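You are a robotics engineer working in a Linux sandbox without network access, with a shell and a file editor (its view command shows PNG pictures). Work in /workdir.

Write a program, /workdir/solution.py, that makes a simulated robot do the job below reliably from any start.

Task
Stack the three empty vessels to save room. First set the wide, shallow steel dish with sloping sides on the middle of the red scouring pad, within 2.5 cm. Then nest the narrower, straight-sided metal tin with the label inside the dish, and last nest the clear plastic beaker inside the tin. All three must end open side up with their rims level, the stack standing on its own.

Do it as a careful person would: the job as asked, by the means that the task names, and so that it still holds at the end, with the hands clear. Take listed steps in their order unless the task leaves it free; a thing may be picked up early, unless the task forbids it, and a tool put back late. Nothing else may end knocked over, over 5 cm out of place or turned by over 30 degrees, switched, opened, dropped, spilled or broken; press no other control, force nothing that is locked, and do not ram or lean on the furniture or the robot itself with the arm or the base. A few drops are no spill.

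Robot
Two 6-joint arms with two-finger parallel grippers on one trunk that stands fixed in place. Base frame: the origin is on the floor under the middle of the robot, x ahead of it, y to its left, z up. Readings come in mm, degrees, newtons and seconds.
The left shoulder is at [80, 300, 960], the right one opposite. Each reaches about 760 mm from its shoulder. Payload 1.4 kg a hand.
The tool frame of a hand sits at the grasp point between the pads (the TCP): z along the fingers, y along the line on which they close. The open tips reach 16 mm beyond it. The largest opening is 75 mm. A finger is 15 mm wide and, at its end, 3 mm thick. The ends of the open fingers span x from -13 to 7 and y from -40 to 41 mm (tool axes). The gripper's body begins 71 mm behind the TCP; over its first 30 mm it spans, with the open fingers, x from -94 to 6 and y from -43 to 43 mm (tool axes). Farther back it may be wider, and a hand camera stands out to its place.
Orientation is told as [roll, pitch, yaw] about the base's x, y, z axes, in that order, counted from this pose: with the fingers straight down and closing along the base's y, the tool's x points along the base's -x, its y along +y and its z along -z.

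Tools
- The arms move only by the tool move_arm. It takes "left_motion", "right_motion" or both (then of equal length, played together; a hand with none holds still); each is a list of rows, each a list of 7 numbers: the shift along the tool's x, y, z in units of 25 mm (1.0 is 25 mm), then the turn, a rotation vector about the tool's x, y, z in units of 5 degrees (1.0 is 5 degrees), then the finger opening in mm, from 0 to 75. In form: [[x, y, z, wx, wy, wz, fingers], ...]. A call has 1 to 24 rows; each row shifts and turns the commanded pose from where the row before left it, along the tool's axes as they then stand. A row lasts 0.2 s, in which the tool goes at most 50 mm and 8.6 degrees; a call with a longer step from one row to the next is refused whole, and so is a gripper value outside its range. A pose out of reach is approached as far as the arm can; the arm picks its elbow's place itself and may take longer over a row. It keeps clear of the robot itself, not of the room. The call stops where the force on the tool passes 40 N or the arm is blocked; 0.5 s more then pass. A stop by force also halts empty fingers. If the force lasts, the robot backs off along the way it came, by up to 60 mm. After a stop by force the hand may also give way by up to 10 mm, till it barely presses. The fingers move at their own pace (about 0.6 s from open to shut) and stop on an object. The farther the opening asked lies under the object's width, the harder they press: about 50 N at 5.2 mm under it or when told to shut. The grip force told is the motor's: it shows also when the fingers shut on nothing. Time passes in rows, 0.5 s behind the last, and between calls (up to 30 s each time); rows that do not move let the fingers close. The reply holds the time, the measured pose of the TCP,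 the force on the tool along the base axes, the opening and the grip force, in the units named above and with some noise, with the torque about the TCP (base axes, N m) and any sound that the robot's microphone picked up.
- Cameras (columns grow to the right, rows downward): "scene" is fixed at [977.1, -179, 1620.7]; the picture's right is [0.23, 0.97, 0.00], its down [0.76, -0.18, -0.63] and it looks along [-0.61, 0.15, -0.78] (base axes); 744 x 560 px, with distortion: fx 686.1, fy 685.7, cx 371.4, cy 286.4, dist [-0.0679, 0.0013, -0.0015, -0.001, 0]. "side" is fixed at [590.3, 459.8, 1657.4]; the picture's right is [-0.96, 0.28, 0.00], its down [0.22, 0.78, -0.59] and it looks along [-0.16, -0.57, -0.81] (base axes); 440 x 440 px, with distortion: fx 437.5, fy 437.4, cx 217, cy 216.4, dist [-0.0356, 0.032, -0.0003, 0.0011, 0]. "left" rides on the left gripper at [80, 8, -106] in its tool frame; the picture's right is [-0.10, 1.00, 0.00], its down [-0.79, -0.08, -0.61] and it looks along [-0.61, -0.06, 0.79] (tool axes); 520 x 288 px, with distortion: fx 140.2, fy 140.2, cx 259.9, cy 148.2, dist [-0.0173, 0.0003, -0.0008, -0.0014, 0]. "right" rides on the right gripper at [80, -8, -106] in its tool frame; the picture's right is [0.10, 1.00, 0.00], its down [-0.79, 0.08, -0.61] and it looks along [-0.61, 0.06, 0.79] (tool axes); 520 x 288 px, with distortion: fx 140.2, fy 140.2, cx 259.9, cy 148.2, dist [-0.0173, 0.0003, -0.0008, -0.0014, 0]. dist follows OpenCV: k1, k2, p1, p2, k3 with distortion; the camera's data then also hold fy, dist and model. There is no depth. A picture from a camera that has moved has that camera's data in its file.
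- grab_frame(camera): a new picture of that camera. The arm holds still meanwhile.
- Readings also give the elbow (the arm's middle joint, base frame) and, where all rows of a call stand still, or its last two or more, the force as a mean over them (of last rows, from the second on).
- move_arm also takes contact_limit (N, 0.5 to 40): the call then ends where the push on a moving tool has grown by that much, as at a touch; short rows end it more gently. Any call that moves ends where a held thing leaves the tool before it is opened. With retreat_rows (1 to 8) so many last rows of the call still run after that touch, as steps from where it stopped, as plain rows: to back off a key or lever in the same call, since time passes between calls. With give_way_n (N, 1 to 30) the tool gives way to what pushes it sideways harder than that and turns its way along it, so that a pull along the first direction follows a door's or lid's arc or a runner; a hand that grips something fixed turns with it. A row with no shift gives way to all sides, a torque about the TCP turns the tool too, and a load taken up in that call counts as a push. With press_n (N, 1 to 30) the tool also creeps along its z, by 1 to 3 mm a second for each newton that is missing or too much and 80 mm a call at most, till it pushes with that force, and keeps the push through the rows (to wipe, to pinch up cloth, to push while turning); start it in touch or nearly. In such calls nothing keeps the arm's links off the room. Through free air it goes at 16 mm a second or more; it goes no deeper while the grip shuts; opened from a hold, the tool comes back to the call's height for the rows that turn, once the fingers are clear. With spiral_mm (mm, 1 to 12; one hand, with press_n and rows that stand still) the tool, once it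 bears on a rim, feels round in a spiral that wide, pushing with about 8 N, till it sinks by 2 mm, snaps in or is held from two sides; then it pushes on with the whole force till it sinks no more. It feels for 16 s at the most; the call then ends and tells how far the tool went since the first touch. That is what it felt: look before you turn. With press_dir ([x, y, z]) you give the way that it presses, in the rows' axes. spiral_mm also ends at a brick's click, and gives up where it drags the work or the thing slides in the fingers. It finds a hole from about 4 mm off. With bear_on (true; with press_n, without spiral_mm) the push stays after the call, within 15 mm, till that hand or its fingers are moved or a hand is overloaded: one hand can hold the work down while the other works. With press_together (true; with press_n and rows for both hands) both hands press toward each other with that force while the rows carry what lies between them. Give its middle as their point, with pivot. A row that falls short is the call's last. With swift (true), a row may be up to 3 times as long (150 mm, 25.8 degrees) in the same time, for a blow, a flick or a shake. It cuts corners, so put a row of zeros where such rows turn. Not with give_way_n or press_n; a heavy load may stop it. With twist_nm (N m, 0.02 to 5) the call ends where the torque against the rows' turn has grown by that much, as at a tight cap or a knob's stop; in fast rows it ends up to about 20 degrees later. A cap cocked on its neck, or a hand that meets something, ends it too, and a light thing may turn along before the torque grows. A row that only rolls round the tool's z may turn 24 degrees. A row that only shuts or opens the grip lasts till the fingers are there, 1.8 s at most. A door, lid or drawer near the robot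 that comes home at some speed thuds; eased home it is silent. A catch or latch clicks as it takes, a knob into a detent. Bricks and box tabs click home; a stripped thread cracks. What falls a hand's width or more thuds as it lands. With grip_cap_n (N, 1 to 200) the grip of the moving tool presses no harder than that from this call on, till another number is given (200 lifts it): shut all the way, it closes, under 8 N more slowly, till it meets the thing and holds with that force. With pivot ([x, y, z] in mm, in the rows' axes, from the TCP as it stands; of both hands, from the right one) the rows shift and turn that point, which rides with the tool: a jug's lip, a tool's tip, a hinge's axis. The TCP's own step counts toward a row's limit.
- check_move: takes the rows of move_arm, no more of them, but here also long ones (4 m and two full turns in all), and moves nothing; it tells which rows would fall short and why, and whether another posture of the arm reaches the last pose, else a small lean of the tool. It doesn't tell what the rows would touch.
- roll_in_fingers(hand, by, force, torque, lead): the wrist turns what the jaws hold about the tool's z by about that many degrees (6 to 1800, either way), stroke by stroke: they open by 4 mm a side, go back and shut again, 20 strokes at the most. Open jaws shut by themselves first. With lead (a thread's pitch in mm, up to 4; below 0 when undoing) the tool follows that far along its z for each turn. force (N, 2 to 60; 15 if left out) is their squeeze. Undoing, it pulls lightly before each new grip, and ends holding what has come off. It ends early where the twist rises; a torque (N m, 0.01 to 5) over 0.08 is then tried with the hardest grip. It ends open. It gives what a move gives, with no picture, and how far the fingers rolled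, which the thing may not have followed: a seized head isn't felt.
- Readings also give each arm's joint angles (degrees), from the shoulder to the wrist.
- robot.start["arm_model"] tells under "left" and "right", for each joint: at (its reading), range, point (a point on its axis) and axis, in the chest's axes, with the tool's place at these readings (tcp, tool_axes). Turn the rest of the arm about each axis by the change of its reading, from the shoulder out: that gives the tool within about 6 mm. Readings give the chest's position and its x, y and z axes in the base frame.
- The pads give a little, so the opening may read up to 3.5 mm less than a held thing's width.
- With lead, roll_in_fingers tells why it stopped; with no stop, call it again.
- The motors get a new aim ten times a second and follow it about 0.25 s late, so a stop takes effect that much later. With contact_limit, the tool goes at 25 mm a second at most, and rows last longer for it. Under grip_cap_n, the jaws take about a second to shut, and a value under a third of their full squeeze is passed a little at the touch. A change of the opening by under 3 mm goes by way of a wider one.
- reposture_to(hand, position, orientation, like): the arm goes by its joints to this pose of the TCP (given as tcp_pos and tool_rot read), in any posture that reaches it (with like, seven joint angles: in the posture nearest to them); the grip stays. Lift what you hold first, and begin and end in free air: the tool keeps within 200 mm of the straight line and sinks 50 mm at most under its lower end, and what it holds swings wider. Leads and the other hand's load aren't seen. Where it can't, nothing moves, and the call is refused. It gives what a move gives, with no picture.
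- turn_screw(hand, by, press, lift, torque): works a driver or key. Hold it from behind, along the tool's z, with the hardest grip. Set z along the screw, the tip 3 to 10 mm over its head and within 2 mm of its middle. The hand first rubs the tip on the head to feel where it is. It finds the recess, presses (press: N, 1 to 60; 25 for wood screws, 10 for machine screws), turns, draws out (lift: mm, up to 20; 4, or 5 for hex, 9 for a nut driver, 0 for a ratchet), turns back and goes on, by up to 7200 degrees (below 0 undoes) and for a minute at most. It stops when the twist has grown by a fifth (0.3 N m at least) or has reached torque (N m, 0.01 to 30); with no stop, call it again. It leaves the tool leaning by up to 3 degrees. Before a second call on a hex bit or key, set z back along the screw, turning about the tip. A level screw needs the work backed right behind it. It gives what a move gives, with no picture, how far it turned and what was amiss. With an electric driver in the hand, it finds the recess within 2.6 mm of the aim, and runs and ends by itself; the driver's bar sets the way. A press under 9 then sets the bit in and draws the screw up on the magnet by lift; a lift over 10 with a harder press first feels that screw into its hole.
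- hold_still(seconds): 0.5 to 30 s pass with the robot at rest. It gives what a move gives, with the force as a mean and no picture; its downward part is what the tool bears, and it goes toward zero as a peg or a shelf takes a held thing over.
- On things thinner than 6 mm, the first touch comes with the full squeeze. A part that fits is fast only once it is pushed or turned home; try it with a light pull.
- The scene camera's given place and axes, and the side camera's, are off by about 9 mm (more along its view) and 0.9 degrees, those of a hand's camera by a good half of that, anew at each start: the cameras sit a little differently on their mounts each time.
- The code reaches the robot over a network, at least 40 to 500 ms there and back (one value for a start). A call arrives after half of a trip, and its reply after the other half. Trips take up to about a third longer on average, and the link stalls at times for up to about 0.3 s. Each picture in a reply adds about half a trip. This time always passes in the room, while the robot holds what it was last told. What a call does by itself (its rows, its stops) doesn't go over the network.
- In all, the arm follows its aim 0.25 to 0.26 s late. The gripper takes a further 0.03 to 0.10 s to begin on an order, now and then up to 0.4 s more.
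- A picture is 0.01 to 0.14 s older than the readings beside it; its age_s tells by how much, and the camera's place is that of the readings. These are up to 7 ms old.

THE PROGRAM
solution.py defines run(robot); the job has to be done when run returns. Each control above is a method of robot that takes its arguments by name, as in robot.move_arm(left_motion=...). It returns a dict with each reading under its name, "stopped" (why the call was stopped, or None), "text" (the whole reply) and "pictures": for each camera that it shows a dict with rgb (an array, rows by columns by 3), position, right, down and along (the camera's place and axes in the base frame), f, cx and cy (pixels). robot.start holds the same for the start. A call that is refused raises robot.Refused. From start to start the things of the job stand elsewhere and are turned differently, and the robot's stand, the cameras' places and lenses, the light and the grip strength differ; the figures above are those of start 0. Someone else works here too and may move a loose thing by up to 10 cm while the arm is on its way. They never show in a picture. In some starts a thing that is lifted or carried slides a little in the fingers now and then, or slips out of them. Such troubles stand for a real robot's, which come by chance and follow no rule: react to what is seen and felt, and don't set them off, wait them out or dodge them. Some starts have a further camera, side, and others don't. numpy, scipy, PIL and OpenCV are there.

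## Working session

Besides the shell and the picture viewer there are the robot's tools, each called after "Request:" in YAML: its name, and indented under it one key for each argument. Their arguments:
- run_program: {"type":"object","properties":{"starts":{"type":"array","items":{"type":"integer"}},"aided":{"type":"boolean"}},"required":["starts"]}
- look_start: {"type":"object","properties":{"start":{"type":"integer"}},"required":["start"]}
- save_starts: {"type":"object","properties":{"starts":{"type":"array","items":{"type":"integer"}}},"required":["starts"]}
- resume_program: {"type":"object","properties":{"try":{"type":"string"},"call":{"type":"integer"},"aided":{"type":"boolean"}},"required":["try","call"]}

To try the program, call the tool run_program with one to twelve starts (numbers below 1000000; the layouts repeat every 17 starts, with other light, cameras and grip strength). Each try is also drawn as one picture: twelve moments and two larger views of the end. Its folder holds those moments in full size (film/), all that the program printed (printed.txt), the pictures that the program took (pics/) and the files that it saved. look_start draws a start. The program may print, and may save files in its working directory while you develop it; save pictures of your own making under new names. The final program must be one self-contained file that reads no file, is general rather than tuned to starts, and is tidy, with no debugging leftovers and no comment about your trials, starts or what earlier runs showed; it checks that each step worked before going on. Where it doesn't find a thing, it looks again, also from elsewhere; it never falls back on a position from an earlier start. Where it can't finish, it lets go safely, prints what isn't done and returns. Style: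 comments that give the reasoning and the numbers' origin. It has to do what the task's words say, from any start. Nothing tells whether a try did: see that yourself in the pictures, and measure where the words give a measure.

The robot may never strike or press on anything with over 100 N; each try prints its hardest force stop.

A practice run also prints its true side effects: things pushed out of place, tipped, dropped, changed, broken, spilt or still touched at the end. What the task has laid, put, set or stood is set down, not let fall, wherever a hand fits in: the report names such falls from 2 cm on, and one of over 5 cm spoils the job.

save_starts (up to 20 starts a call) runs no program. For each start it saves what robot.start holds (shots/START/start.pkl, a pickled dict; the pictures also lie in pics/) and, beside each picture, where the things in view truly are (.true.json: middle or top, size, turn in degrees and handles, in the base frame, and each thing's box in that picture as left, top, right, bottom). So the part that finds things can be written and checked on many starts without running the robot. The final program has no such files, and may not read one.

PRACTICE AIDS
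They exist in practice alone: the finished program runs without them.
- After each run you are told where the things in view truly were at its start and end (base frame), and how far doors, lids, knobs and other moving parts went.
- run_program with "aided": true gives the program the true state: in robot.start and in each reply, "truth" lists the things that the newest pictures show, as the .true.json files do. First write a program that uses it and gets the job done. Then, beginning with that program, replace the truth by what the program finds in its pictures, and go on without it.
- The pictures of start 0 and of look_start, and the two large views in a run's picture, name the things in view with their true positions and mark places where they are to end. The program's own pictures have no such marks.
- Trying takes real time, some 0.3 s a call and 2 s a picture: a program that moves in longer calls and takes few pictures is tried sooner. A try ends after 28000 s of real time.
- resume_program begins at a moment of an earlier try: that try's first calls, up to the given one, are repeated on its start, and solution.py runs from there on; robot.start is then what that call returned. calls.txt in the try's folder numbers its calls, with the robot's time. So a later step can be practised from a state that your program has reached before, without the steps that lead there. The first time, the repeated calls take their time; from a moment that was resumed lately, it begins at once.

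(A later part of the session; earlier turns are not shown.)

```bash
cd /workdir && cat src/g_job.py
```

```text
# -------------------------------------------------------------------- the job

STEPS = ((DISH, PAD), (TIN, DISH), (BEAKER, TIN))
# With the load right above them, parts of the pad and half of the tin are hidden or
# out of the picture; so a support is first looked at from this far back and aside.
STAND_OFF = {PAD: 45, DISH: 0, TIN: 85}


class Job:
    def __init__(self, robot):
        self.robot = robot
        self.arms = [Arm(robot, "left"), Arm(robot, "right")]
        self.things = {}  # the map
        self.believed = {}  # where each vessel was last seen or put, also if a survey has missed it since
        self.footholds = []  # where things have stood, and so where there is counter
        self.camera_shifts = {}  # from a camera's own positions to the map's
        self.busy = None  # the arm at work
        self.gripped = None  # where its hand closed on the load, and its offset there
        self.askew = set()  # vessels that are in their place but not level
        self.tilt_limit = 5  # of the nested tin; a well seated one lies within 3 degrees
        self.lenience = 0.0  # by how much a fit may fall short of the usual score
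        # The headings at which the hands look down: over the middle of their halves, then further in and out.
        self.posts = itertools.cycle((-7, -25, 10))

    # ---- moving about

    def travel(self, arm, goal):
        arm.follow(route(arm, goal, self.things), pace=20 if arm.load else 30)

    def park(self, arm):
        """Draw the hand back from the counter, out of the other's way and of the cameras' sight."""
        goal = shift(*arm.base) @ spin(0, 0, 15 * arm.outward) @ shift(280, 0, 20) @ attitude(0, 25)
        if gap(arm.pose, goal)[0] > 40:
            self.travel(arm, goal)

    def overlook(self, arm, heading):
        """Look down on the hand's half of the counter, from 50 mm above the finished stack."""
        arm.opening = 75.0
        # Any steeper or further out, and the wrist comes to its stop.
        goal = shift(*arm.base[:2], 965) @ spin(0, 0, heading * arm.outward) @ shift(385, 0, 0) @ attitude(0, 12)
        self.travel(arm, goal)
        # Here the dark fingers stand out against the counter.
        arm.calibrate()
        view = arm.look()
        self.park(arm)
        return view

    # ---- mapping

    def survey(self, from_above):
        """Map the counter with the fixed cameras, and if asked with those of the hands as well."""
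        for arm in self.arms:
            self.park(arm)
        views = {}
        if from_above:
            heading = next(self.posts)
            views = {arm.hand: self.overlook(arm, heading) for arm in self.arms}
        for camera in ("side", "scene"):
            if camera in self.robot.start["pictures"]:
                views[camera] = View(self.robot.grab_frame(camera=camera)["pictures"][camera])
        self.chart(views)

    def chart(self, views):
        """Make the map anew from views of the counter, given by the names of their cameras."""
        self.believed.update(without(self.things, PAD, BRUSH))
        found = {camera: pair for camera, view in views.items() if (pair := find_pad(view, self.believed))}
        if not found:
            self.things = without(self.things, PAD)
            return
        # Each camera is some 15 mm off in its own way, so the views are laid over each other at the pad.
        # The first map lies at their mean; later ones keep to it by the last camera in the list.
        lead, (lead_pad, _) = list(found.items())[-1]
        if lead not in self.camera_shifts:
            middle = np.mean([origin(pad) for pad, _ in found.values()], axis=0)
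            self.camera_shifts[lead] = shift(*middle - origin(lead_pad))
        things = {PAD: self.camera_shifts[lead] @ lead_pad}
        aligned = [(view.moved(shift(*origin(things[PAD]) - origin(pad)) @ view.pose),
                    12 if camera in ("side", "scene") else 24) for camera, (pad, view) in reversed(found.items())]
        things, _ = find_vessels(aligned, things, self.believed)
        for view, _ in aligned:
            brush = None if BRUSH in things else view.spot(BRUSH, things)
            if brush is not None:
                things[BRUSH] = brush
        self.things = things
        self.footholds += [origin(pose) for pose in things.values()
                           if all(norm((origin(pose) - old)[:2]) > 25 for old in self.footholds)]

    def missing(self):
        return [model.name for model in (PAD, *VESSELS) if model not in self.things]

    def seated(self, vessel, support):
        pose, goal = self.things[vessel], seat(vessel, support, self.things)
        # The dish may lie 25 mm off, less what the map may be wrong; the others are nested if their height says so.
        near = apart(pose, goal) < (19 if vessel is DISH else 30)
        return near and abs(pose[2, 3] - goal[2, 3]) < 5 and vessel not in self.askew

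    def next_move(self):
        """The vessel to move and its support (None: put it aside), or None when all is done."""
        for k, (vessel, support) in enumerate(STEPS):
            if not self.seated(vessel, support):
                for other in reversed(VESSELS[k + 1:]):
                    if any(overlap(other, self.things[other], vessel, self.things[x]) for x in (vessel, support)):
                        return other, None
                return vessel, support
        return None

    # ---- looking closely

    def insist(self, score, least, complaint):
        """Refuse a poor fit. A dull picture never gives a good one, so each refusal lowers the bar a little."""
        if score < least - self.lenience:
            self.lenience = min(self.lenience + 0.04, 0.1)
            raise Trouble(complaint)

    def search(self, arm, view, model, guess, offsets, doubt):
        """A thing's pose in a hand's view and its score; `doubt` is that of its position at an offset."""
        others = without(self.things, *((TIN, DISH) if model is NEST else (model,)))
        if arm.load:
            others[arm.load] = arm.pose @ arm.held
        # The view is upright to 1 degree, and its heading right to 3.
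        return view.find(model, guess, offsets, (doubt, doubt, doubt / 2, 1, 1, 3), others)

    def sight(self, arm, view, model, first):
        """Find a thing of the map in a hand's view and register the arm by it; tells if it was moved."""
        known = self.things[model]
        # Little of the nested tin shows from the side, so it is sought together with the dish.
        shape = NEST if model is TIN and apart(known, self.things[DISH]) < 25 else model
        # After a long way the readings may be 35 mm off, after a short one a third of that.
        # In height they are 25 off until a grip has proven the registration.
        slack, heights = 36 if first else 12, range(-24, 25, 8) if first and not arm.load else (-8, 0, 8)
        seen, score = self.search(arm, view, shape, known, disc(slack, heights), 8)
        if score < 0.5:
            # Someone may have moved it, by up to 100 mm, but not into a neighbour.
            guess, offsets = known, disc(100 + slack, heights)
            for other, pose in without(self.things, PAD, BRUSH, arm.load).items():
                if apart(pose, known) > 25:
                    offsets = offsets[norm((origin(known) + offsets - origin(pose))[:, :2], axis=1) > other.radius]
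            if model is PAD:
                guess, offsets = view.spot(PAD, without(self.things, arm.load)), disc(36, heights)
            if guess is not None:
                elsewhere, better = self.search(arm, view, shape, guess, offsets, 8)
                # The more places are tried, the better the best of them fits by chance.
                if better > max(score, 0.37) + 0.08:
                    seen, score = elsewhere, better
        self.insist(score, CHANCE + 0.04, f"the {arm.hand} camera does not see the {model.name}")
        moved = apart(seen, known) > slack + 8
        if moved:
            known = located(levelled(seen) if model is PAD else known, np.r_[origin(seen)[:2], known[2, 3]])
            self.things[model] = known
        arm.register(seen, known)
        return moved

    def check_load(self, arm, view):
        """See that the vessel is still in the fingers, and how it lies there; tells if it has swung."""
        if arm.width < EMPTY:
            raise Trouble(f"the {arm.load.name} is not in the fingers")
        view = view.moved(arm.mount)
        # A vessel can slide along the pads and turn between them. A pinched wall also settles on them by
        # some degrees; the beaker, taken whole, keeps its tilt more exactly than a picture tells it.
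        for slide, turn, roll in ((6, 0, 0) if arm.load is BEAKER else (6, 6, 5), (18, 36, 5)):
            span, starts = np.arange(-slide, slide + 1, 3), []
            offsets = grid(span, [0], span).reshape(-1, 3)
            for rolled, turned in itertools.product({-roll, 0, roll}, range(-turn, turn + 1, 6)):
                guess = spin(*rolled * arm.held[:3, 0]) @ spin(0, turned, 0) @ arm.held
                scores = view.scan(arm.load, guess, offsets, {})
                starts.append((scores.max(), shift(*offsets[scores.argmax()]) @ guess))
            starts = [arm.held] + [guess for _, guess in sorted(starts, key=lambda x: -x[0])[:5]]
            doubt = (3, 2, 3, 3, 4, 3) if turn else (3, 2, 3, 0.3, 0.3, 0.3)
            fits = [view.fit(arm.load, guess, doubt, {}, pivot=np.zeros(3)) for guess in starts]
            # Of fits that are about as good, the one with the least change is believed.
            held, score = max(fits, key=lambda fit: fit[1] - 0.004 * sum(gap(fit[0], arm.held)))
            if score > 0.42:
                break
        self.insist(score, CHANCE, f"the {arm.load.name} does not show in the fingers")
        swing, arm.held = tilt(inv(arm.held) @ held), held
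        return swing > 6

    def check_level(self):
        """Look closely at the nested tin, which can rest askew on the dish's sloping wall."""
        place = self.things[TIN]
        arm = min(self.arms, key=lambda arm: norm(origin(place) - arm.base))
        self.travel(arm, place @ spin(0, 0, arm.heading(place)) @ shift(-70, 55 * arm.outward, 80) @ attitude(0, 35))
        view = arm.look()
        self.park(arm)
        offsets, others = disc(30, range(-24, 25, 8)), without(self.things, TIN)
        nest, _ = view.find(NEST, place, offsets, (8, 8, 8, 1, 1, 1), {})
        view = view.moved(shift(*origin(place) - origin(nest)) @ view.pose)
        seen, score = max((view.find(TIN, place @ spin(*turn, 0), disc(6), (4, 4, 3, 5, 5, 5), others)
                           for turn in ((0, 0), (9, 0), (-9, 0), (0, 9), (0, -9))), key=lambda fit: fit[1])
        # The tilt is seen to about 1.5 degrees, and to twice that with the beaker in the way.
        if score > CHANCE and tilt(seen) > self.tilt_limit + 2 * self.seated(BEAKER, TIN):
            print(f"The tin lies {tilt(seen):.0f} degrees askew.")
            self.askew, self.tilt_limit = {TIN}, self.tilt_limit + 1  # once seated anew, a little more will do

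    # ---- picking and placing

    def aim(self, vessel, support):
        """The pose in which a vessel is to be set on its support."""
        goal = seat(vessel, support, self.things)
        if support is not PAD:
            return goal
        # A soft arm that bears down creeps about 5 mm outward, so the dish is aimed that much short.
        # The tin can be brought about 660 from a shoulder; near that, 9 of the 25 mm allowed go to saving reach.
        distance = min(apart(arm.as_read(goal), shift(*arm.base)) for arm in self.arms)
        return shift(-np.interp(distance, (620, 650), (5, 14)), 0, 0) @ goal

    def approach(self, arm, grip, place):
        """Bring the open fingers over a vessel by sight, and give the hand's pose to grip it.

        Gives None if the vessel was moved, or if it or its new place turns out to be out of reach.
        """
        vessel, arm.opening = grip.vessel, grip.opening
        _, turned = stance(arm, grip.tool, grip.opening, self.things[vessel], 0, self.things)
        goal = turned @ grip.tool
        # From behind the fingers' line and a little above, the whole vessel is in view.
        self.travel(arm, shift(0, 0, 35) @ goal @ shift(0, 0, -70))
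        if self.sight(arm, arm.look(), vessel, first=True) or arm.stretch(goal) > arm.FULL_STRETCH:
            return None
        if stance(arm, grip.tool, grip.opening, place, rise_over(vessel, place, self.things), self.things)[1] is None:
            return None
        stand_off = arm.pose
        arm.settle(shift(0, 0, 38) @ goal, within=4)  # the tips are 15 mm above the rim
        try:
            moved = self.sight(arm, arm.look(), vessel, first=False)
        except Trouble:
            # From so near, the vessel's foot is out of the picture, and all of it if it has been moved.
            arm.settle(stand_off, within=4)
            moved = self.sight(arm, arm.look(), vessel, first=False)
        return None if moved else goal

    def pick(self, arm, grip, goal):
        vessel = grip.vessel
        arm.settle(shift(0, 0, 30) @ goal)
        arm.follow([goal], pace=8)
        arm.settle(goal, within=3)
        if gap(arm.pose, goal)[0] > 8:
            raise Trouble(f"the fingers do not get round the {vessel.name}")
        held = inv(arm.pose) @ goal @ inv(grip.tool)
        arm.set_fingers(0)
        narrowest, widest = (2.5, 12) if grip.side else (50, 66)
        if not narrowest < arm.width < widest:
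            raise Trouble(f"the fingers closed to {arm.width} mm, which is not the {vessel.name}")
        # Closing has drawn the vessel into the middle between the pads.
        arm.load, arm.held = vessel, shift(0, inv(grip.tool)[1, 3] - held[1, 3], 0) @ held
        self.gripped, self.askew = (arm.pose, arm.offset), self.askew - {vessel}
        arm.rise(rise_over(vessel, self.things[vessel], self.things) + HEADROOM - 8)
        self.check_load(arm, arm.look())

    def hang_over(self, arm, place, short=0):
        """Carry the load above a place, or stop short of it and as far to the side.

        Gives the load's pose at the place, turned to suit the arm, and its rise.
        """
        rise = rise_over(arm.load, place, self.things)
        _, turned = stance(arm, inv(arm.held), arm.width, place, rise, without(self.things, arm.load))
        if turned is None:
            raise Trouble(f"the {arm.hand} hand does not get the {arm.load.name} to its place")
        # A load beside the hand must not get between camera and support; else the nearer side is taken.
        beside = inv(arm.held)[1, 3]
        side = np.sign(-beside if abs(beside) > 20 else (inv(turned) @ arm.pose)[1, 3])
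        routes = [route(arm, turned @ shift(-short, side * short * share, rise + HEADROOM - 8) @ inv(arm.held), self.things)
                  for share in (1, 0.5, 0)]
        # The step aside is not worth a climb over a neighbour.
        peaks = np.array([max(pose[2, 3] for pose in poses) for poses in routes])
        arm.follow(routes[np.argmax(peaks < peaks.min() + 15)])
        return turned, rise

    def line_up(self, arm, support):
        """Bring the load level over the middle of its support, by sight.

        Gives the load's pose when seated, or None if load or support has shifted meanwhile.
        """
        goal, rise = self.hang_over(arm, self.aim(arm.load, support), STAND_OFF[support])
        view = arm.look()
        if self.check_load(arm, view) | self.sight(arm, view, support, first=True):
            return None
        over = shift(0, 0, rise) @ goal
        if STAND_OFF[support]:
            self.travel(arm, over @ inv(arm.held))
        # The tin has 6 mm of room in the dish and stays as tilted as it is put in; the others have 13 or more.
        exact = 2.0 if arm.load is TIN else 4.0
        # From the stand-off the flat pad is seen at a slant, which leaves its distance up to 15 mm in doubt.
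        offsets, doubt = (disc(15, (-4, 0, 4)), 8) if support is PAD else (disc(9), 3)
        for k in range(6):
            arm.settle(over @ inv(arm.held))
            view = arm.look()
            self.check_load(arm, view)
            seen, score = self.search(arm, view, support, self.things[support], offsets, doubt)
            if score < 0.22:  # half of the tin's rim alone gives 0.3
                return None
            arm.register(seen, self.things[support])
            load, allowed = arm.pose @ arm.held, exact * (1 if k < 4 else 2)
            if apart(load, over) < allowed and tilt(load) < 0.75 * allowed:
                return goal
        return None

    def stack(self, arm, support):
        for _ in range(4):
            goal = self.line_up(arm, support)
            if goal is not None:
                return self.set_down(arm, goal)
        raise Trouble(f"the {arm.load.name} does not come to lie over the {support.name}")

    def set_down(self, arm, goal):
        height = arm.lower(goal @ inv(arm.held))
        # A vessel that has caught on a rim stops 25 mm or more above its place.
        if height > 16:
            arm.rise(20)
            raise Trouble(f"the {arm.load.name} met something {height:.0f} mm above its place")
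        self.things[arm.load] = goal
        arm.let_go()

    def put_back(self, arm):
        """Stand the load where it came from, or on a free place near there."""
        source, others = self.things[arm.load], without(self.things, arm.load)
        places = free_places(arm.load, self.things, self.footholds)
        if not any(overlap(arm.load, source, other, others[other]) for other in others if other in VESSELS):
            places.append(source)
        costs = [stance(arm, inv(arm.held), arm.width, place, 12, others)[0] + 0.2 * apart(place, source) for place in places]
        if min(costs, default=np.inf) < np.inf:
            self.set_down(arm, self.hang_over(arm, places[np.argmin(costs)])[0])
        else:
            self.undo_grip(arm)

    def undo_grip(self, arm):
        """The last resort: take the hand back to where it closed, and let go once the load is borne."""
        hand, arm.offset = self.gripped
        self.travel(arm, shift(0, 0, rise_over(arm.load, self.things[arm.load], self.things) + HEADROOM) @ hand)
        arm.lower(hand)
        arm.let_go()

    def plan(self, vessel, support):
        """Arm and grip for a move, and the free place to go to if it cannot go to the support."""
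        things = self.things
        goal = support and self.aim(vessel, support)
        cost, arm, grip = best_grip(self.arms, vessel, goal, things) if support else (np.inf, None, None)
        # Handing a vessel on by way of the counter is worth it only where the direct way is tight.
        best = cost - 45, arm, grip, None
        if cost > 45:
            for place in free_places(vessel, things, self.footholds):
                if apart(place, things[vessel]) > 40:
                    cost, arm, grip = best_grip(self.arms, vessel, place, things)
                    if support and cost < best[0]:
                        cost += best_grip(self.arms, vessel, goal, {**things, vessel: place})[0]
                    best = min(best, (cost + 0.01 * apart(place, things[vessel]), arm, grip, place), key=lambda x: x[0])
        if best[1] is None:
            raise Trouble(f"no hand can move the {vessel.name} to its place")
        return best[1:]

    def move(self, vessel, support):
        for _ in range(4):
            arm, grip, place = self.plan(vessel, support)
            for other in self.arms:
                if other is not arm:
                    self.park(other)
            self.busy = arm
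            goal = self.approach(arm, grip, self.aim(vessel, support) if place is None else place)
            if goal is not None:
                break
        else:
            raise Trouble(f"the {vessel.name} does not stay in its place, or is out of reach")
        print(f"The {arm.hand} hand takes the {vessel.name} " + ("aside." if place is not None else f"to the {support.name}."))
        self.pick(arm, grip, goal)
        if place is None:
            self.stack(arm, support)
        else:
            self.set_down(arm, self.hang_over(arm, place)[0])
        self.busy = None

    def recover(self):
        """After trouble: stand whatever is still held on the counter, and lift the hand clear."""
        arm = self.busy
        if arm:
            if arm.load:
                _, arm.offset = self.gripped  # a later sighting may have been wrong
                arm.set_fingers(0)  # a stop halts the fingers, so the width tells only now
            if arm.load and arm.width > EMPTY:
                self.put_back(arm)
            else:
                arm.let_go()
                arm.offset = np.zeros(3)
            self.park(arm)
            self.busy = None

    def work(self):
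        """Map the counter, move a vessel, and so on, until the map shows the finished stack."""
        unsure = True
        # Three moves do the job; the rest are for handing on and for setting things right.
        for moves_left in range(14, -1, -1):
            try:
                self.recover()
                self.survey(from_above=unsure)
                for _ in range(3):
                    if self.missing():
                        self.survey(from_above=True)
                if self.missing():
                    return
                if self.seated(TIN, DISH):
                    self.check_level()
                move = self.next_move()
                if move is None or not moves_left:
                    return
                self.move(*move)
                unsure = False
            except Trouble as trouble:
                print(f"Trouble: {trouble}.")
                unsure = True

    def leave(self):
        """Whatever has happened, end with empty hands drawn back."""
        for arm in self.arms:
            try:
                if arm.load and arm.width > EMPTY:
                    self.undo_grip(arm)
                elif arm is self.busy:
                    arm.let_go()
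                self.park(arm)
            except Trouble as trouble:
                print(f"Trouble: {trouble}.")

    def undone(self):
        if self.missing():
            return [f"the {name} is not found, or not upright" for name in self.missing()]
        return [f"the {vessel.name} does not sit level in the middle of the {support.name}"
                for vessel, support in STEPS if not self.seated(vessel, support)]


def run(robot):
    job = Job(robot)
    try:
        job.work()
    finally:
        job.leave()
    print(f"Not done: {'; '.join(job.undone())}." if job.undone() else "The three vessels are stacked on the pad.")
```

```bash
cd /workdir && cat src/a_head.py src/d_arm.py; ls runs/022_start3009 runs/022_start3009/pics | head -80; cat runs/022_start3009/printed.txt
```

```text
"""Stack a steel dish, a tin and a beaker on a scouring pad.

The fixed cameras map the counter. The arms read their own pose only to some
millimetres and degrees, so near a thing each hand is guided by its own camera,
which sees the fingers, the load and the target in one picture. After every
move the counter is mapped anew, and the next move follows from that map.

Lengths are in mm and angles in degrees. A pose is a 4 x 4 matrix.
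"""
import copy
import itertools
from dataclasses import dataclass

import cv2
import numpy as np
from numpy.linalg import inv, norm

COUNTER = 800.0  # height of the work top, as measured
UP = np.array([0.0, 0.0, 1.0])


class Trouble(Exception):
    """A step did not go as planned; the counter has to be mapped again."""


# ------------------------------------------------------------------ geometry

def unit(v):
    return v / (norm(v, axis=-1, keepdims=True) + 1e-12)


def shift(*by):
    pose = np.eye(4)
    pose[:3, 3] = by
    return pose


def spin(*rotation_vector):
    pose = np.eye(4)
    pose[:3, :3] = cv2.Rodrigues(np.radians(np.array(rotation_vector, float)))[0]
    return pose


def rotation_of(pose):
    """The rotation vector of a pose that is turned by less than half a turn."""
    r = pose[:3, :3]
    sine = np.array([r[2, 1] - r[1, 2], r[0, 2] - r[2, 0], r[1, 0] - r[0, 1]]) / 2
    return unit(sine) * np.degrees(np.arctan2(norm(sine), (np.trace(r) - 1) / 2))


def origin(pose):
    return pose[:3, 3]


def located(pose, position):
    """The same orientation at another position."""
    return shift(*(position - origin(pose))) @ pose


def carry(pose, points):
    return points @ pose[:3, :3].T + origin(pose)


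def tilt(pose):
    return np.degrees(np.arccos(np.clip(pose[2, 2], -1, 1)))


def levelled(pose):
    """The pose turned about its origin, the shortest way, until its z points up."""
    return located(spin(*unit(np.cross(pose[:3, 2], UP)) * tilt(pose)) @ pose, origin(pose))


def gap(a, b):
    """The distance and the angle between two poses."""
    return norm(origin(a) - origin(b)), norm(rotation_of(inv(a) @ b))


def apart(a, b):
    """The horizontal distance between two poses."""
    return norm((origin(a) - origin(b))[:2])


def between(a, b, share):
    turned = a @ spin(*share * rotation_of(inv(a) @ b))
    return located(turned, origin(a) + share * (origin(b) - origin(a)))


def grid(xs, ys, zs):
    return np.stack(np.meshgrid(xs, ys, zs, indexing="ij"), -1).astype(float)


def disc(radius, heights=(0,)):
    """Offsets 3 mm apart within a horizontal radius, at each of these heights."""
    span = np.arange(-radius, radius + 1, 3)
    offsets = grid(span, span, heights).reshape(-1, 3)
    return offsets[norm(offsets[:, :2], axis=1) <= radius + 2]


def evenly(count):
    """A column of numbers spread evenly between -1 and 1."""
    return ((np.arange(count) + 0.5) / count * 2 - 1)[:, None]


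# ----------------------------------------------------------------------- arms

FINGERS_DOWN = np.diag([-1.0, 1.0, -1.0, 1.0])
EMPTY = 1.5  # shut fingers read 0 on nothing, and 3.5 to 5.5 on a metal wall


def attitude(heading, pitch, roll=0.0):
    """The hand turned to a heading, its fingers raised forward from straight down."""
    return spin(0, 0, heading) @ spin(roll, 0, 0) @ spin(0, -pitch, 0) @ FINGERS_DOWN


class Arm:
    """One arm, moved in the frame of the map.

    Its readings differ from the map by a lean of the hand, which each picture
    of its camera renews, and by a shift, renewed when that shows a thing of the map.
    """

    JOINTS = [0, 1, 3, 4, 5, 6]  # the third reading is a dummy
    # Friction leaves a turning joint this far behind its command (measured).
    PLAY = np.array([0.17, 0.8, 0.5, 0.35, 0.2, 0.25])
    BLOCKED = 2.5  # play and load together make less lag than this
    # From shoulder to wrist. The elbow comes to its stop at 509, and the readings are wrong from there on.
    FULL_STRETCH = 503.0

    def __init__(self, robot, hand):
        self.robot, self.hand = robot, hand
        self.outward = 1 if hand == "left" else -1
        model, chest = robot.start["arm_model"][hand], robot.start["chest position"]
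        self.axes = unit(np.array(model["axis"])[self.JOINTS])
        self.points = np.array(model["point"])[self.JOINTS] + chest
        self.zero = np.array(model["at"])[self.JOINTS]
        self.tcp = np.add(model["tcp"], chest)
        self.base = self.points[0] * [1, 1, 0] + self.points[1] * UP
        self.offset, self.lean = np.zeros(3), np.eye(4)
        self.take_readings(robot.start)
        self.command = self.reading  # where the rows sent so far add up to
        self.sag = np.zeros(6)  # how far each joint stays off its command, friction aside
        self.opening = 75.0
        self.given_mount = inv(self.reading) @ camera_pose(robot.start["pictures"][hand])
        self.mount = self.given_mount
        self.load, self.held = None, None  # the vessel in the fingers, and its pose in the tool frame

    def take_readings(self, reply):
        roll, pitch, yaw = reply[f"{self.hand}_tool_rot"]
        self.reading = (shift(*reply[f"{self.hand}_tcp_pos"])
                        @ spin(0, 0, yaw) @ spin(0, pitch, 0) @ spin(roll, 0, 0) @ FINGERS_DOWN)
        self.joints = np.array(reply[f"{self.hand}_joint angles"])[self.JOINTS]
        self.width = reply[f"{self.hand}_gripper_width"]

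    @property
    def pose(self):
        return shift(*self.offset) @ self.reading @ self.lean

    def as_read(self, pose):
        return shift(*-self.offset) @ pose @ inv(self.lean)

    def register(self, seen, known):
        """Correct the readings so that a thing seen at one pose lies at its place on the map."""
        self.offset = self.offset + origin(known) - origin(seen)

    def heading(self, pose):
        x, y, _ = origin(pose) - self.base
        return np.degrees(np.arctan2(y, x))

    def stretch(self, pose):
        """The distance from shoulder to wrist that a pose needs.

        By the arm model, the last two axes cross at (-44, 0, -166) in the tool frame, the wrist
        lies 74 further back in the arm's plane, and the shoulder 20 ahead of the first axis.
        """
        read = self.as_read(pose)
        crossing = carry(read, np.array([-44.0, 0.0, -166.0])) - self.base
        ahead = unit(crossing * [1, 1, 0])
        fingers = unit(ahead * (read[:3, 2] @ ahead) + UP * read[2, 2])
        return norm(crossing - 74 * fingers - 20 * ahead)

    def within_reach(self, pose):
        while self.stretch(pose) > self.FULL_STRETCH:
            pose = shift(*unit(self.base - origin(pose))) @ pose
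        return pose

    def jacobian(self, joints):
        """How the tool shifts and turns for a degree of each joint."""
        link, axes, points = np.eye(4), [], []
        for axis, point, angle in zip(self.axes, self.points, joints - self.zero):
            axes.append(link[:3, :3] @ axis)
            points.append(carry(link, point))
            link = link @ shift(*point) @ spin(*axis * angle) @ shift(*-point)
        return np.c_[np.radians(np.cross(axes, carry(link, self.tcp) - np.array(points))), axes].T

    def turns(self, start, goal, joints):
        """The turns of the joints from one pose to another close by."""
        return np.linalg.solve(self.jacobian(joints), np.r_[origin(goal) - origin(start), rotation_of(goal @ inv(start))])

    def leading(self, pose, joints, lead):
        """The command that lies ahead of a pose by these turns of the joints."""
        way = self.jacobian(joints) @ lead
        return located(spin(*way[3:]) @ pose, origin(pose) + way[:3])

    def send(self, commands):
        """Command poses, one a row, and wait for the arm to come to rest."""
        poses = [self.command]
        for command in [*commands, commands[-1]]:
            way, angle = gap(poses[-1], command)
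            count = int(max(way / 48, angle / 8.4)) + 1  # a row may go 50 mm and 8.6 degrees
            poses += [between(poses[-1], command, (k + 1) / count) for k in range(count)]
        for first in range(0, len(poses) - 1, 24):
            part = poses[first:first + 25]
            steps = [inv(a) @ b for a, b in zip(part, part[1:])]
            rows = [[*(origin(step) / 25).tolist(), *(rotation_of(step) / 5).tolist(), self.opening] for step in steps]
            try:
                reply = self.robot.move_arm(**{f"{self.hand}_motion": rows})
            except self.robot.Refused as refusal:
                raise Trouble(f"a move of the {self.hand} arm was refused: {refusal}") from None
            self.take_readings(reply)
            self.command = self.reading if reply["stopped"] else part[-1]
            if reply["stopped"]:
                raise Trouble(f"the {self.hand} arm was {reply['stopped']}")

    def follow(self, path, pace=20.0):
        """Go through poses in straight lines, by about `pace` and 4 degrees a row.

        Each joint's command leads by its play, in the way that the joint turns;
        otherwise the hand would stay 20 mm behind after every reversal.
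        """
        corners = [self.reading] + [self.as_read(self.within_reach(pose)) for pose in path]
        times = np.cumsum([0] + [max(way / pace, angle / 4, 1e-6) for way, angle in map(gap, corners, corners[1:])])
        # Start and stop are eased over three rows; after a jerk the joints stick anywhere in their play.
        speeds = np.convolve(np.ones(int(times[-1]) + 1), np.ones(3))
        before, joints, moving = self.reading, self.joints, np.zeros(6)
        lead, commands = np.clip(self.turns(self.reading, self.command, joints), -self.BLOCKED, self.BLOCKED), []
        for time in np.cumsum(speeds) / speeds.sum() * times[-1]:
            leg, share = divmod(min(np.interp(time, times, np.arange(len(times))), len(path) - 1e-9), 1)
            pose = between(corners[int(leg)], corners[int(leg) + 1], share)
            turn = self.turns(before, pose, joints)
            # A turn of a quarter of the play takes all of it up; less is not worth waking the joint for.
            lead += (self.sag + np.sign(turn) * self.PLAY - lead) * np.minimum(4 * np.abs(turn) / self.PLAY, 1)
            before, joints, moving = pose, joints + turn, np.clip(moving + turn / self.PLAY, -1, 1)
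            commands.append(self.leading(pose, joints, lead))
        self.send(commands)
        if gap(self.reading, self.command)[0] > 50:
            raise Trouble(f"the {self.hand} arm does not get where it is sent")
        lag = self.turns(self.reading, self.command, self.joints)
        if np.abs(lag).max() < self.BLOCKED:
            self.sag += 0.6 * (np.abs(moving) == 1) * (lag - moving * self.PLAY - self.sag)

    def settle(self, goal, within=2.0):
        """Go to a pose nearby, and make up for what the soft joints leave of the way."""
        goal = self.within_reach(goal)
        for share in (1, 0.75, 0.5):  # a stretched arm overshoots
            way, angle = gap(self.pose, goal)
            if way < within and angle < within / 3:
                break
            self.follow([between(self.pose, goal, share)], pace=10)

    def rise(self, height):
        self.follow([shift(0, 0, height) @ self.pose], pace=10)

    def press(self, way):
        """Shift the command, whether or not the hand can follow; 2 mm that it cannot make about 1 N."""
        self.send([shift(*way * share) @ self.command for share in (0.5, 1)])

    def lower(self, target):
        """Go down towards a pose until the load is borne; tells how far above the pose that is.

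        The force readings drown in friction, but a borne hand falls behind its command.
        """
        height, behind, free = self.pose[2, 3] - target[2, 3], 0.0, True
        # The higher above the pose, the likelier it is that only friction holds the hand.
        while behind < np.clip(height, 2, 9):
            if height < -25:
                raise Trouble(f"nothing bears the {self.load.name}")
            if free:  # the first such step also takes up the joints' play
                step = np.clip(height - 6, 4, 15)
                self.follow([shift(0, 0, height - step) @ target], pace=6)
            else:
                # Pressed straight down, the soft arm would creep outward.
                step = 3
                self.press(np.r_[np.clip((origin(target) - origin(self.pose))[:2] / 2, -1, 1), -step])
            sunk = height - (self.pose[2, 3] - target[2, 3])
            # Sticking joints alone leave up to a fifth of a step.
            height, behind = height - sunk, max(behind + 0.8 * step - sunk, 0)
            free = height > 12 and behind < 2
        return height

    def set_fingers(self, opening):
        self.opening = float(opening)
        self.send([self.command] * 2)

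    def let_go(self):
        """Open the fingers by 10 mm a side and lift their tips 15 mm over the rim."""
        # First the command is taken back to where the hand is, lest it jump once it is no longer borne.
        relaxed = self.leading(self.reading, self.joints, self.sag)
        self.send([between(self.command, relaxed, share) for share in (0.25, 0.5, 0.75, 1)])
        self.load = None
        self.set_fingers(min(self.width + 20, 72))  # any wider, the tips would not clear the tin's mouth
        self.rise(40)

    def look(self):
        """A view from the hand's camera, set upright and with the hand itself masked."""
        picture = self.robot.grab_frame(camera=self.hand)["pictures"][self.hand]
        # The arm may have crept on since the last reading; the camera's pose tells where to.
        self.reading = camera_pose(picture) @ inv(self.given_mount)
        view = View(picture).moved(self.mount)
        body = grid([-94, 6], [-45, 45], [-110, -55]).reshape(-1, 3)
        mask = np.zeros_like(view.usable)
        for corners in (body, *Fingers(self.width).edges()):
            cv2.fillConvexPoly(mask, cv2.convexHull(view.project(corners).round().astype(np.int32)), 1)
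        view.usable &= 1 - cv2.dilate(mask, np.ones((5, 5), np.uint8))
        upright = view.moved(self.pose @ self.mount).plumb()
        if upright is not None:
            self.lean = located(inv(self.reading) @ upright @ inv(self.mount), np.zeros(3))
        return view.moved(self.pose @ self.mount)

    def calibrate(self):
        """Find how the camera truly sits (about 5 mm and 0.5 degrees off) from the open fingers."""
        view = View(self.robot.grab_frame(camera=self.hand)["pictures"][self.hand]).moved(self.given_mount)
        offsets = disc(15, range(-15, 16, 3))
        fingers, score = view.find(Fingers(self.width), np.eye(4), offsets, (5, 5, 5, 0.6, 0.6, 0.6), {})
        if score > 0.5:
            self.mount = inv(fingers) @ self.given_mount


runs/022_start3009:
calls.txt
film
film.png
pics
printed.txt
solution.py

runs/022_start3009/pics:
000_left.json
000_left.png
000_right.json
000_right.png
000_scene.json
000_scene.png
000_side.json
000_side.png
005_left.json
005_left.png
006_left.json
006_left.png
010_right.json
010_right.png
011_right.json
011_right.png
014_side.json
014_side.png
015_scene.json
015_scene.png
018_left.json
018_left.png
021_left.json
021_left.png
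030_left.json
030_left.png
032_left.json
032_left.png
038_left.json
038_left.png
050_side.json
050_side.png
051_scene.json
051_scene.png
054_right.json
054_right.png
057_right.json
057_right.png
063_right.json
063_right.png
066_right.json
066_right.png
069_right.json
069_right.png
071_right.json
071_right.png
091_left.json
091_left.png
092_left.json
092_left.png
095_right.json
095_right.png
096_right.json
096_right.png
099_side.json
099_side.png
100_scene.json
100_scene.png
103_right.json
103_right.png
105_right.json
105_right.png
112_right.json
112_right.png
114_right.json
114_right.png
117_right.json
117_right.png
122_right.json
122_right.png
125_right.json
The left hand takes the dish to the pad.
The right hand takes the tin to the dish.
Trouble: the tin met something 19 mm above its place.
The right hand takes the tin to the dish.
The left hand takes the beaker to the tin.
The three vessels are stacked on the pad.
```

```bash
cd /workdir && sed -n 55,92p runs/022_start3009/calls.txt | cut -c1-260; python - <<'E'
import cv2, numpy as np
ims=[cv2.resize(cv2.imread(f'runs/022_start3009/pics/{n}_right.png'),None,fx=1.8,fy=1.8,interpolation=cv2.INTER_CUBIC) for n in ('063','066','069','071')]
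cv2.imwrite('/tmp/a.png',np.vstack([np.hstack(ims[:2]),np.hstack(ims[2:])]))
E
```

```text
55 127.2 s grab_frame
56 129.5 s move_arm
57 129.6 s grab_frame
58 131.9 s move_arm
59 133.7 s move_arm
60 135.6 s move_arm
61 136.8 s move_arm
62 142.2 s move_arm
63 144.0 s move_arm
64 145.2 s move_arm
65 146.5 s move_arm
66 147.7 s move_arm
67 148.9 s move_arm
68 150.5 s move_arm
69 151.9 s move_arm
70 154.2 s move_arm
71 157.4 s move_arm
72 160.9 s move_arm
73 161.0 s grab_frame
74 161.3 s grab_frame
75 164.9 s move_arm
76 168.4 s move_arm
77 168.5 s grab_frame
78 168.8 s grab_frame
79 172.4 s move_arm
80 172.5 s grab_frame
81 172.8 s grab_frame
82 199.1 s move_arm
83 199.2 s grab_frame
84 202.3 s move_arm
85 202.4 s grab_frame
86 204.1 s move_arm
87 205.5 s move_arm
88 207.6 s move_arm
89 209.0 s move_arm
90 210.8 s move_arm
91 211.0 s grab_frame
92 216.4 s move_arm
```

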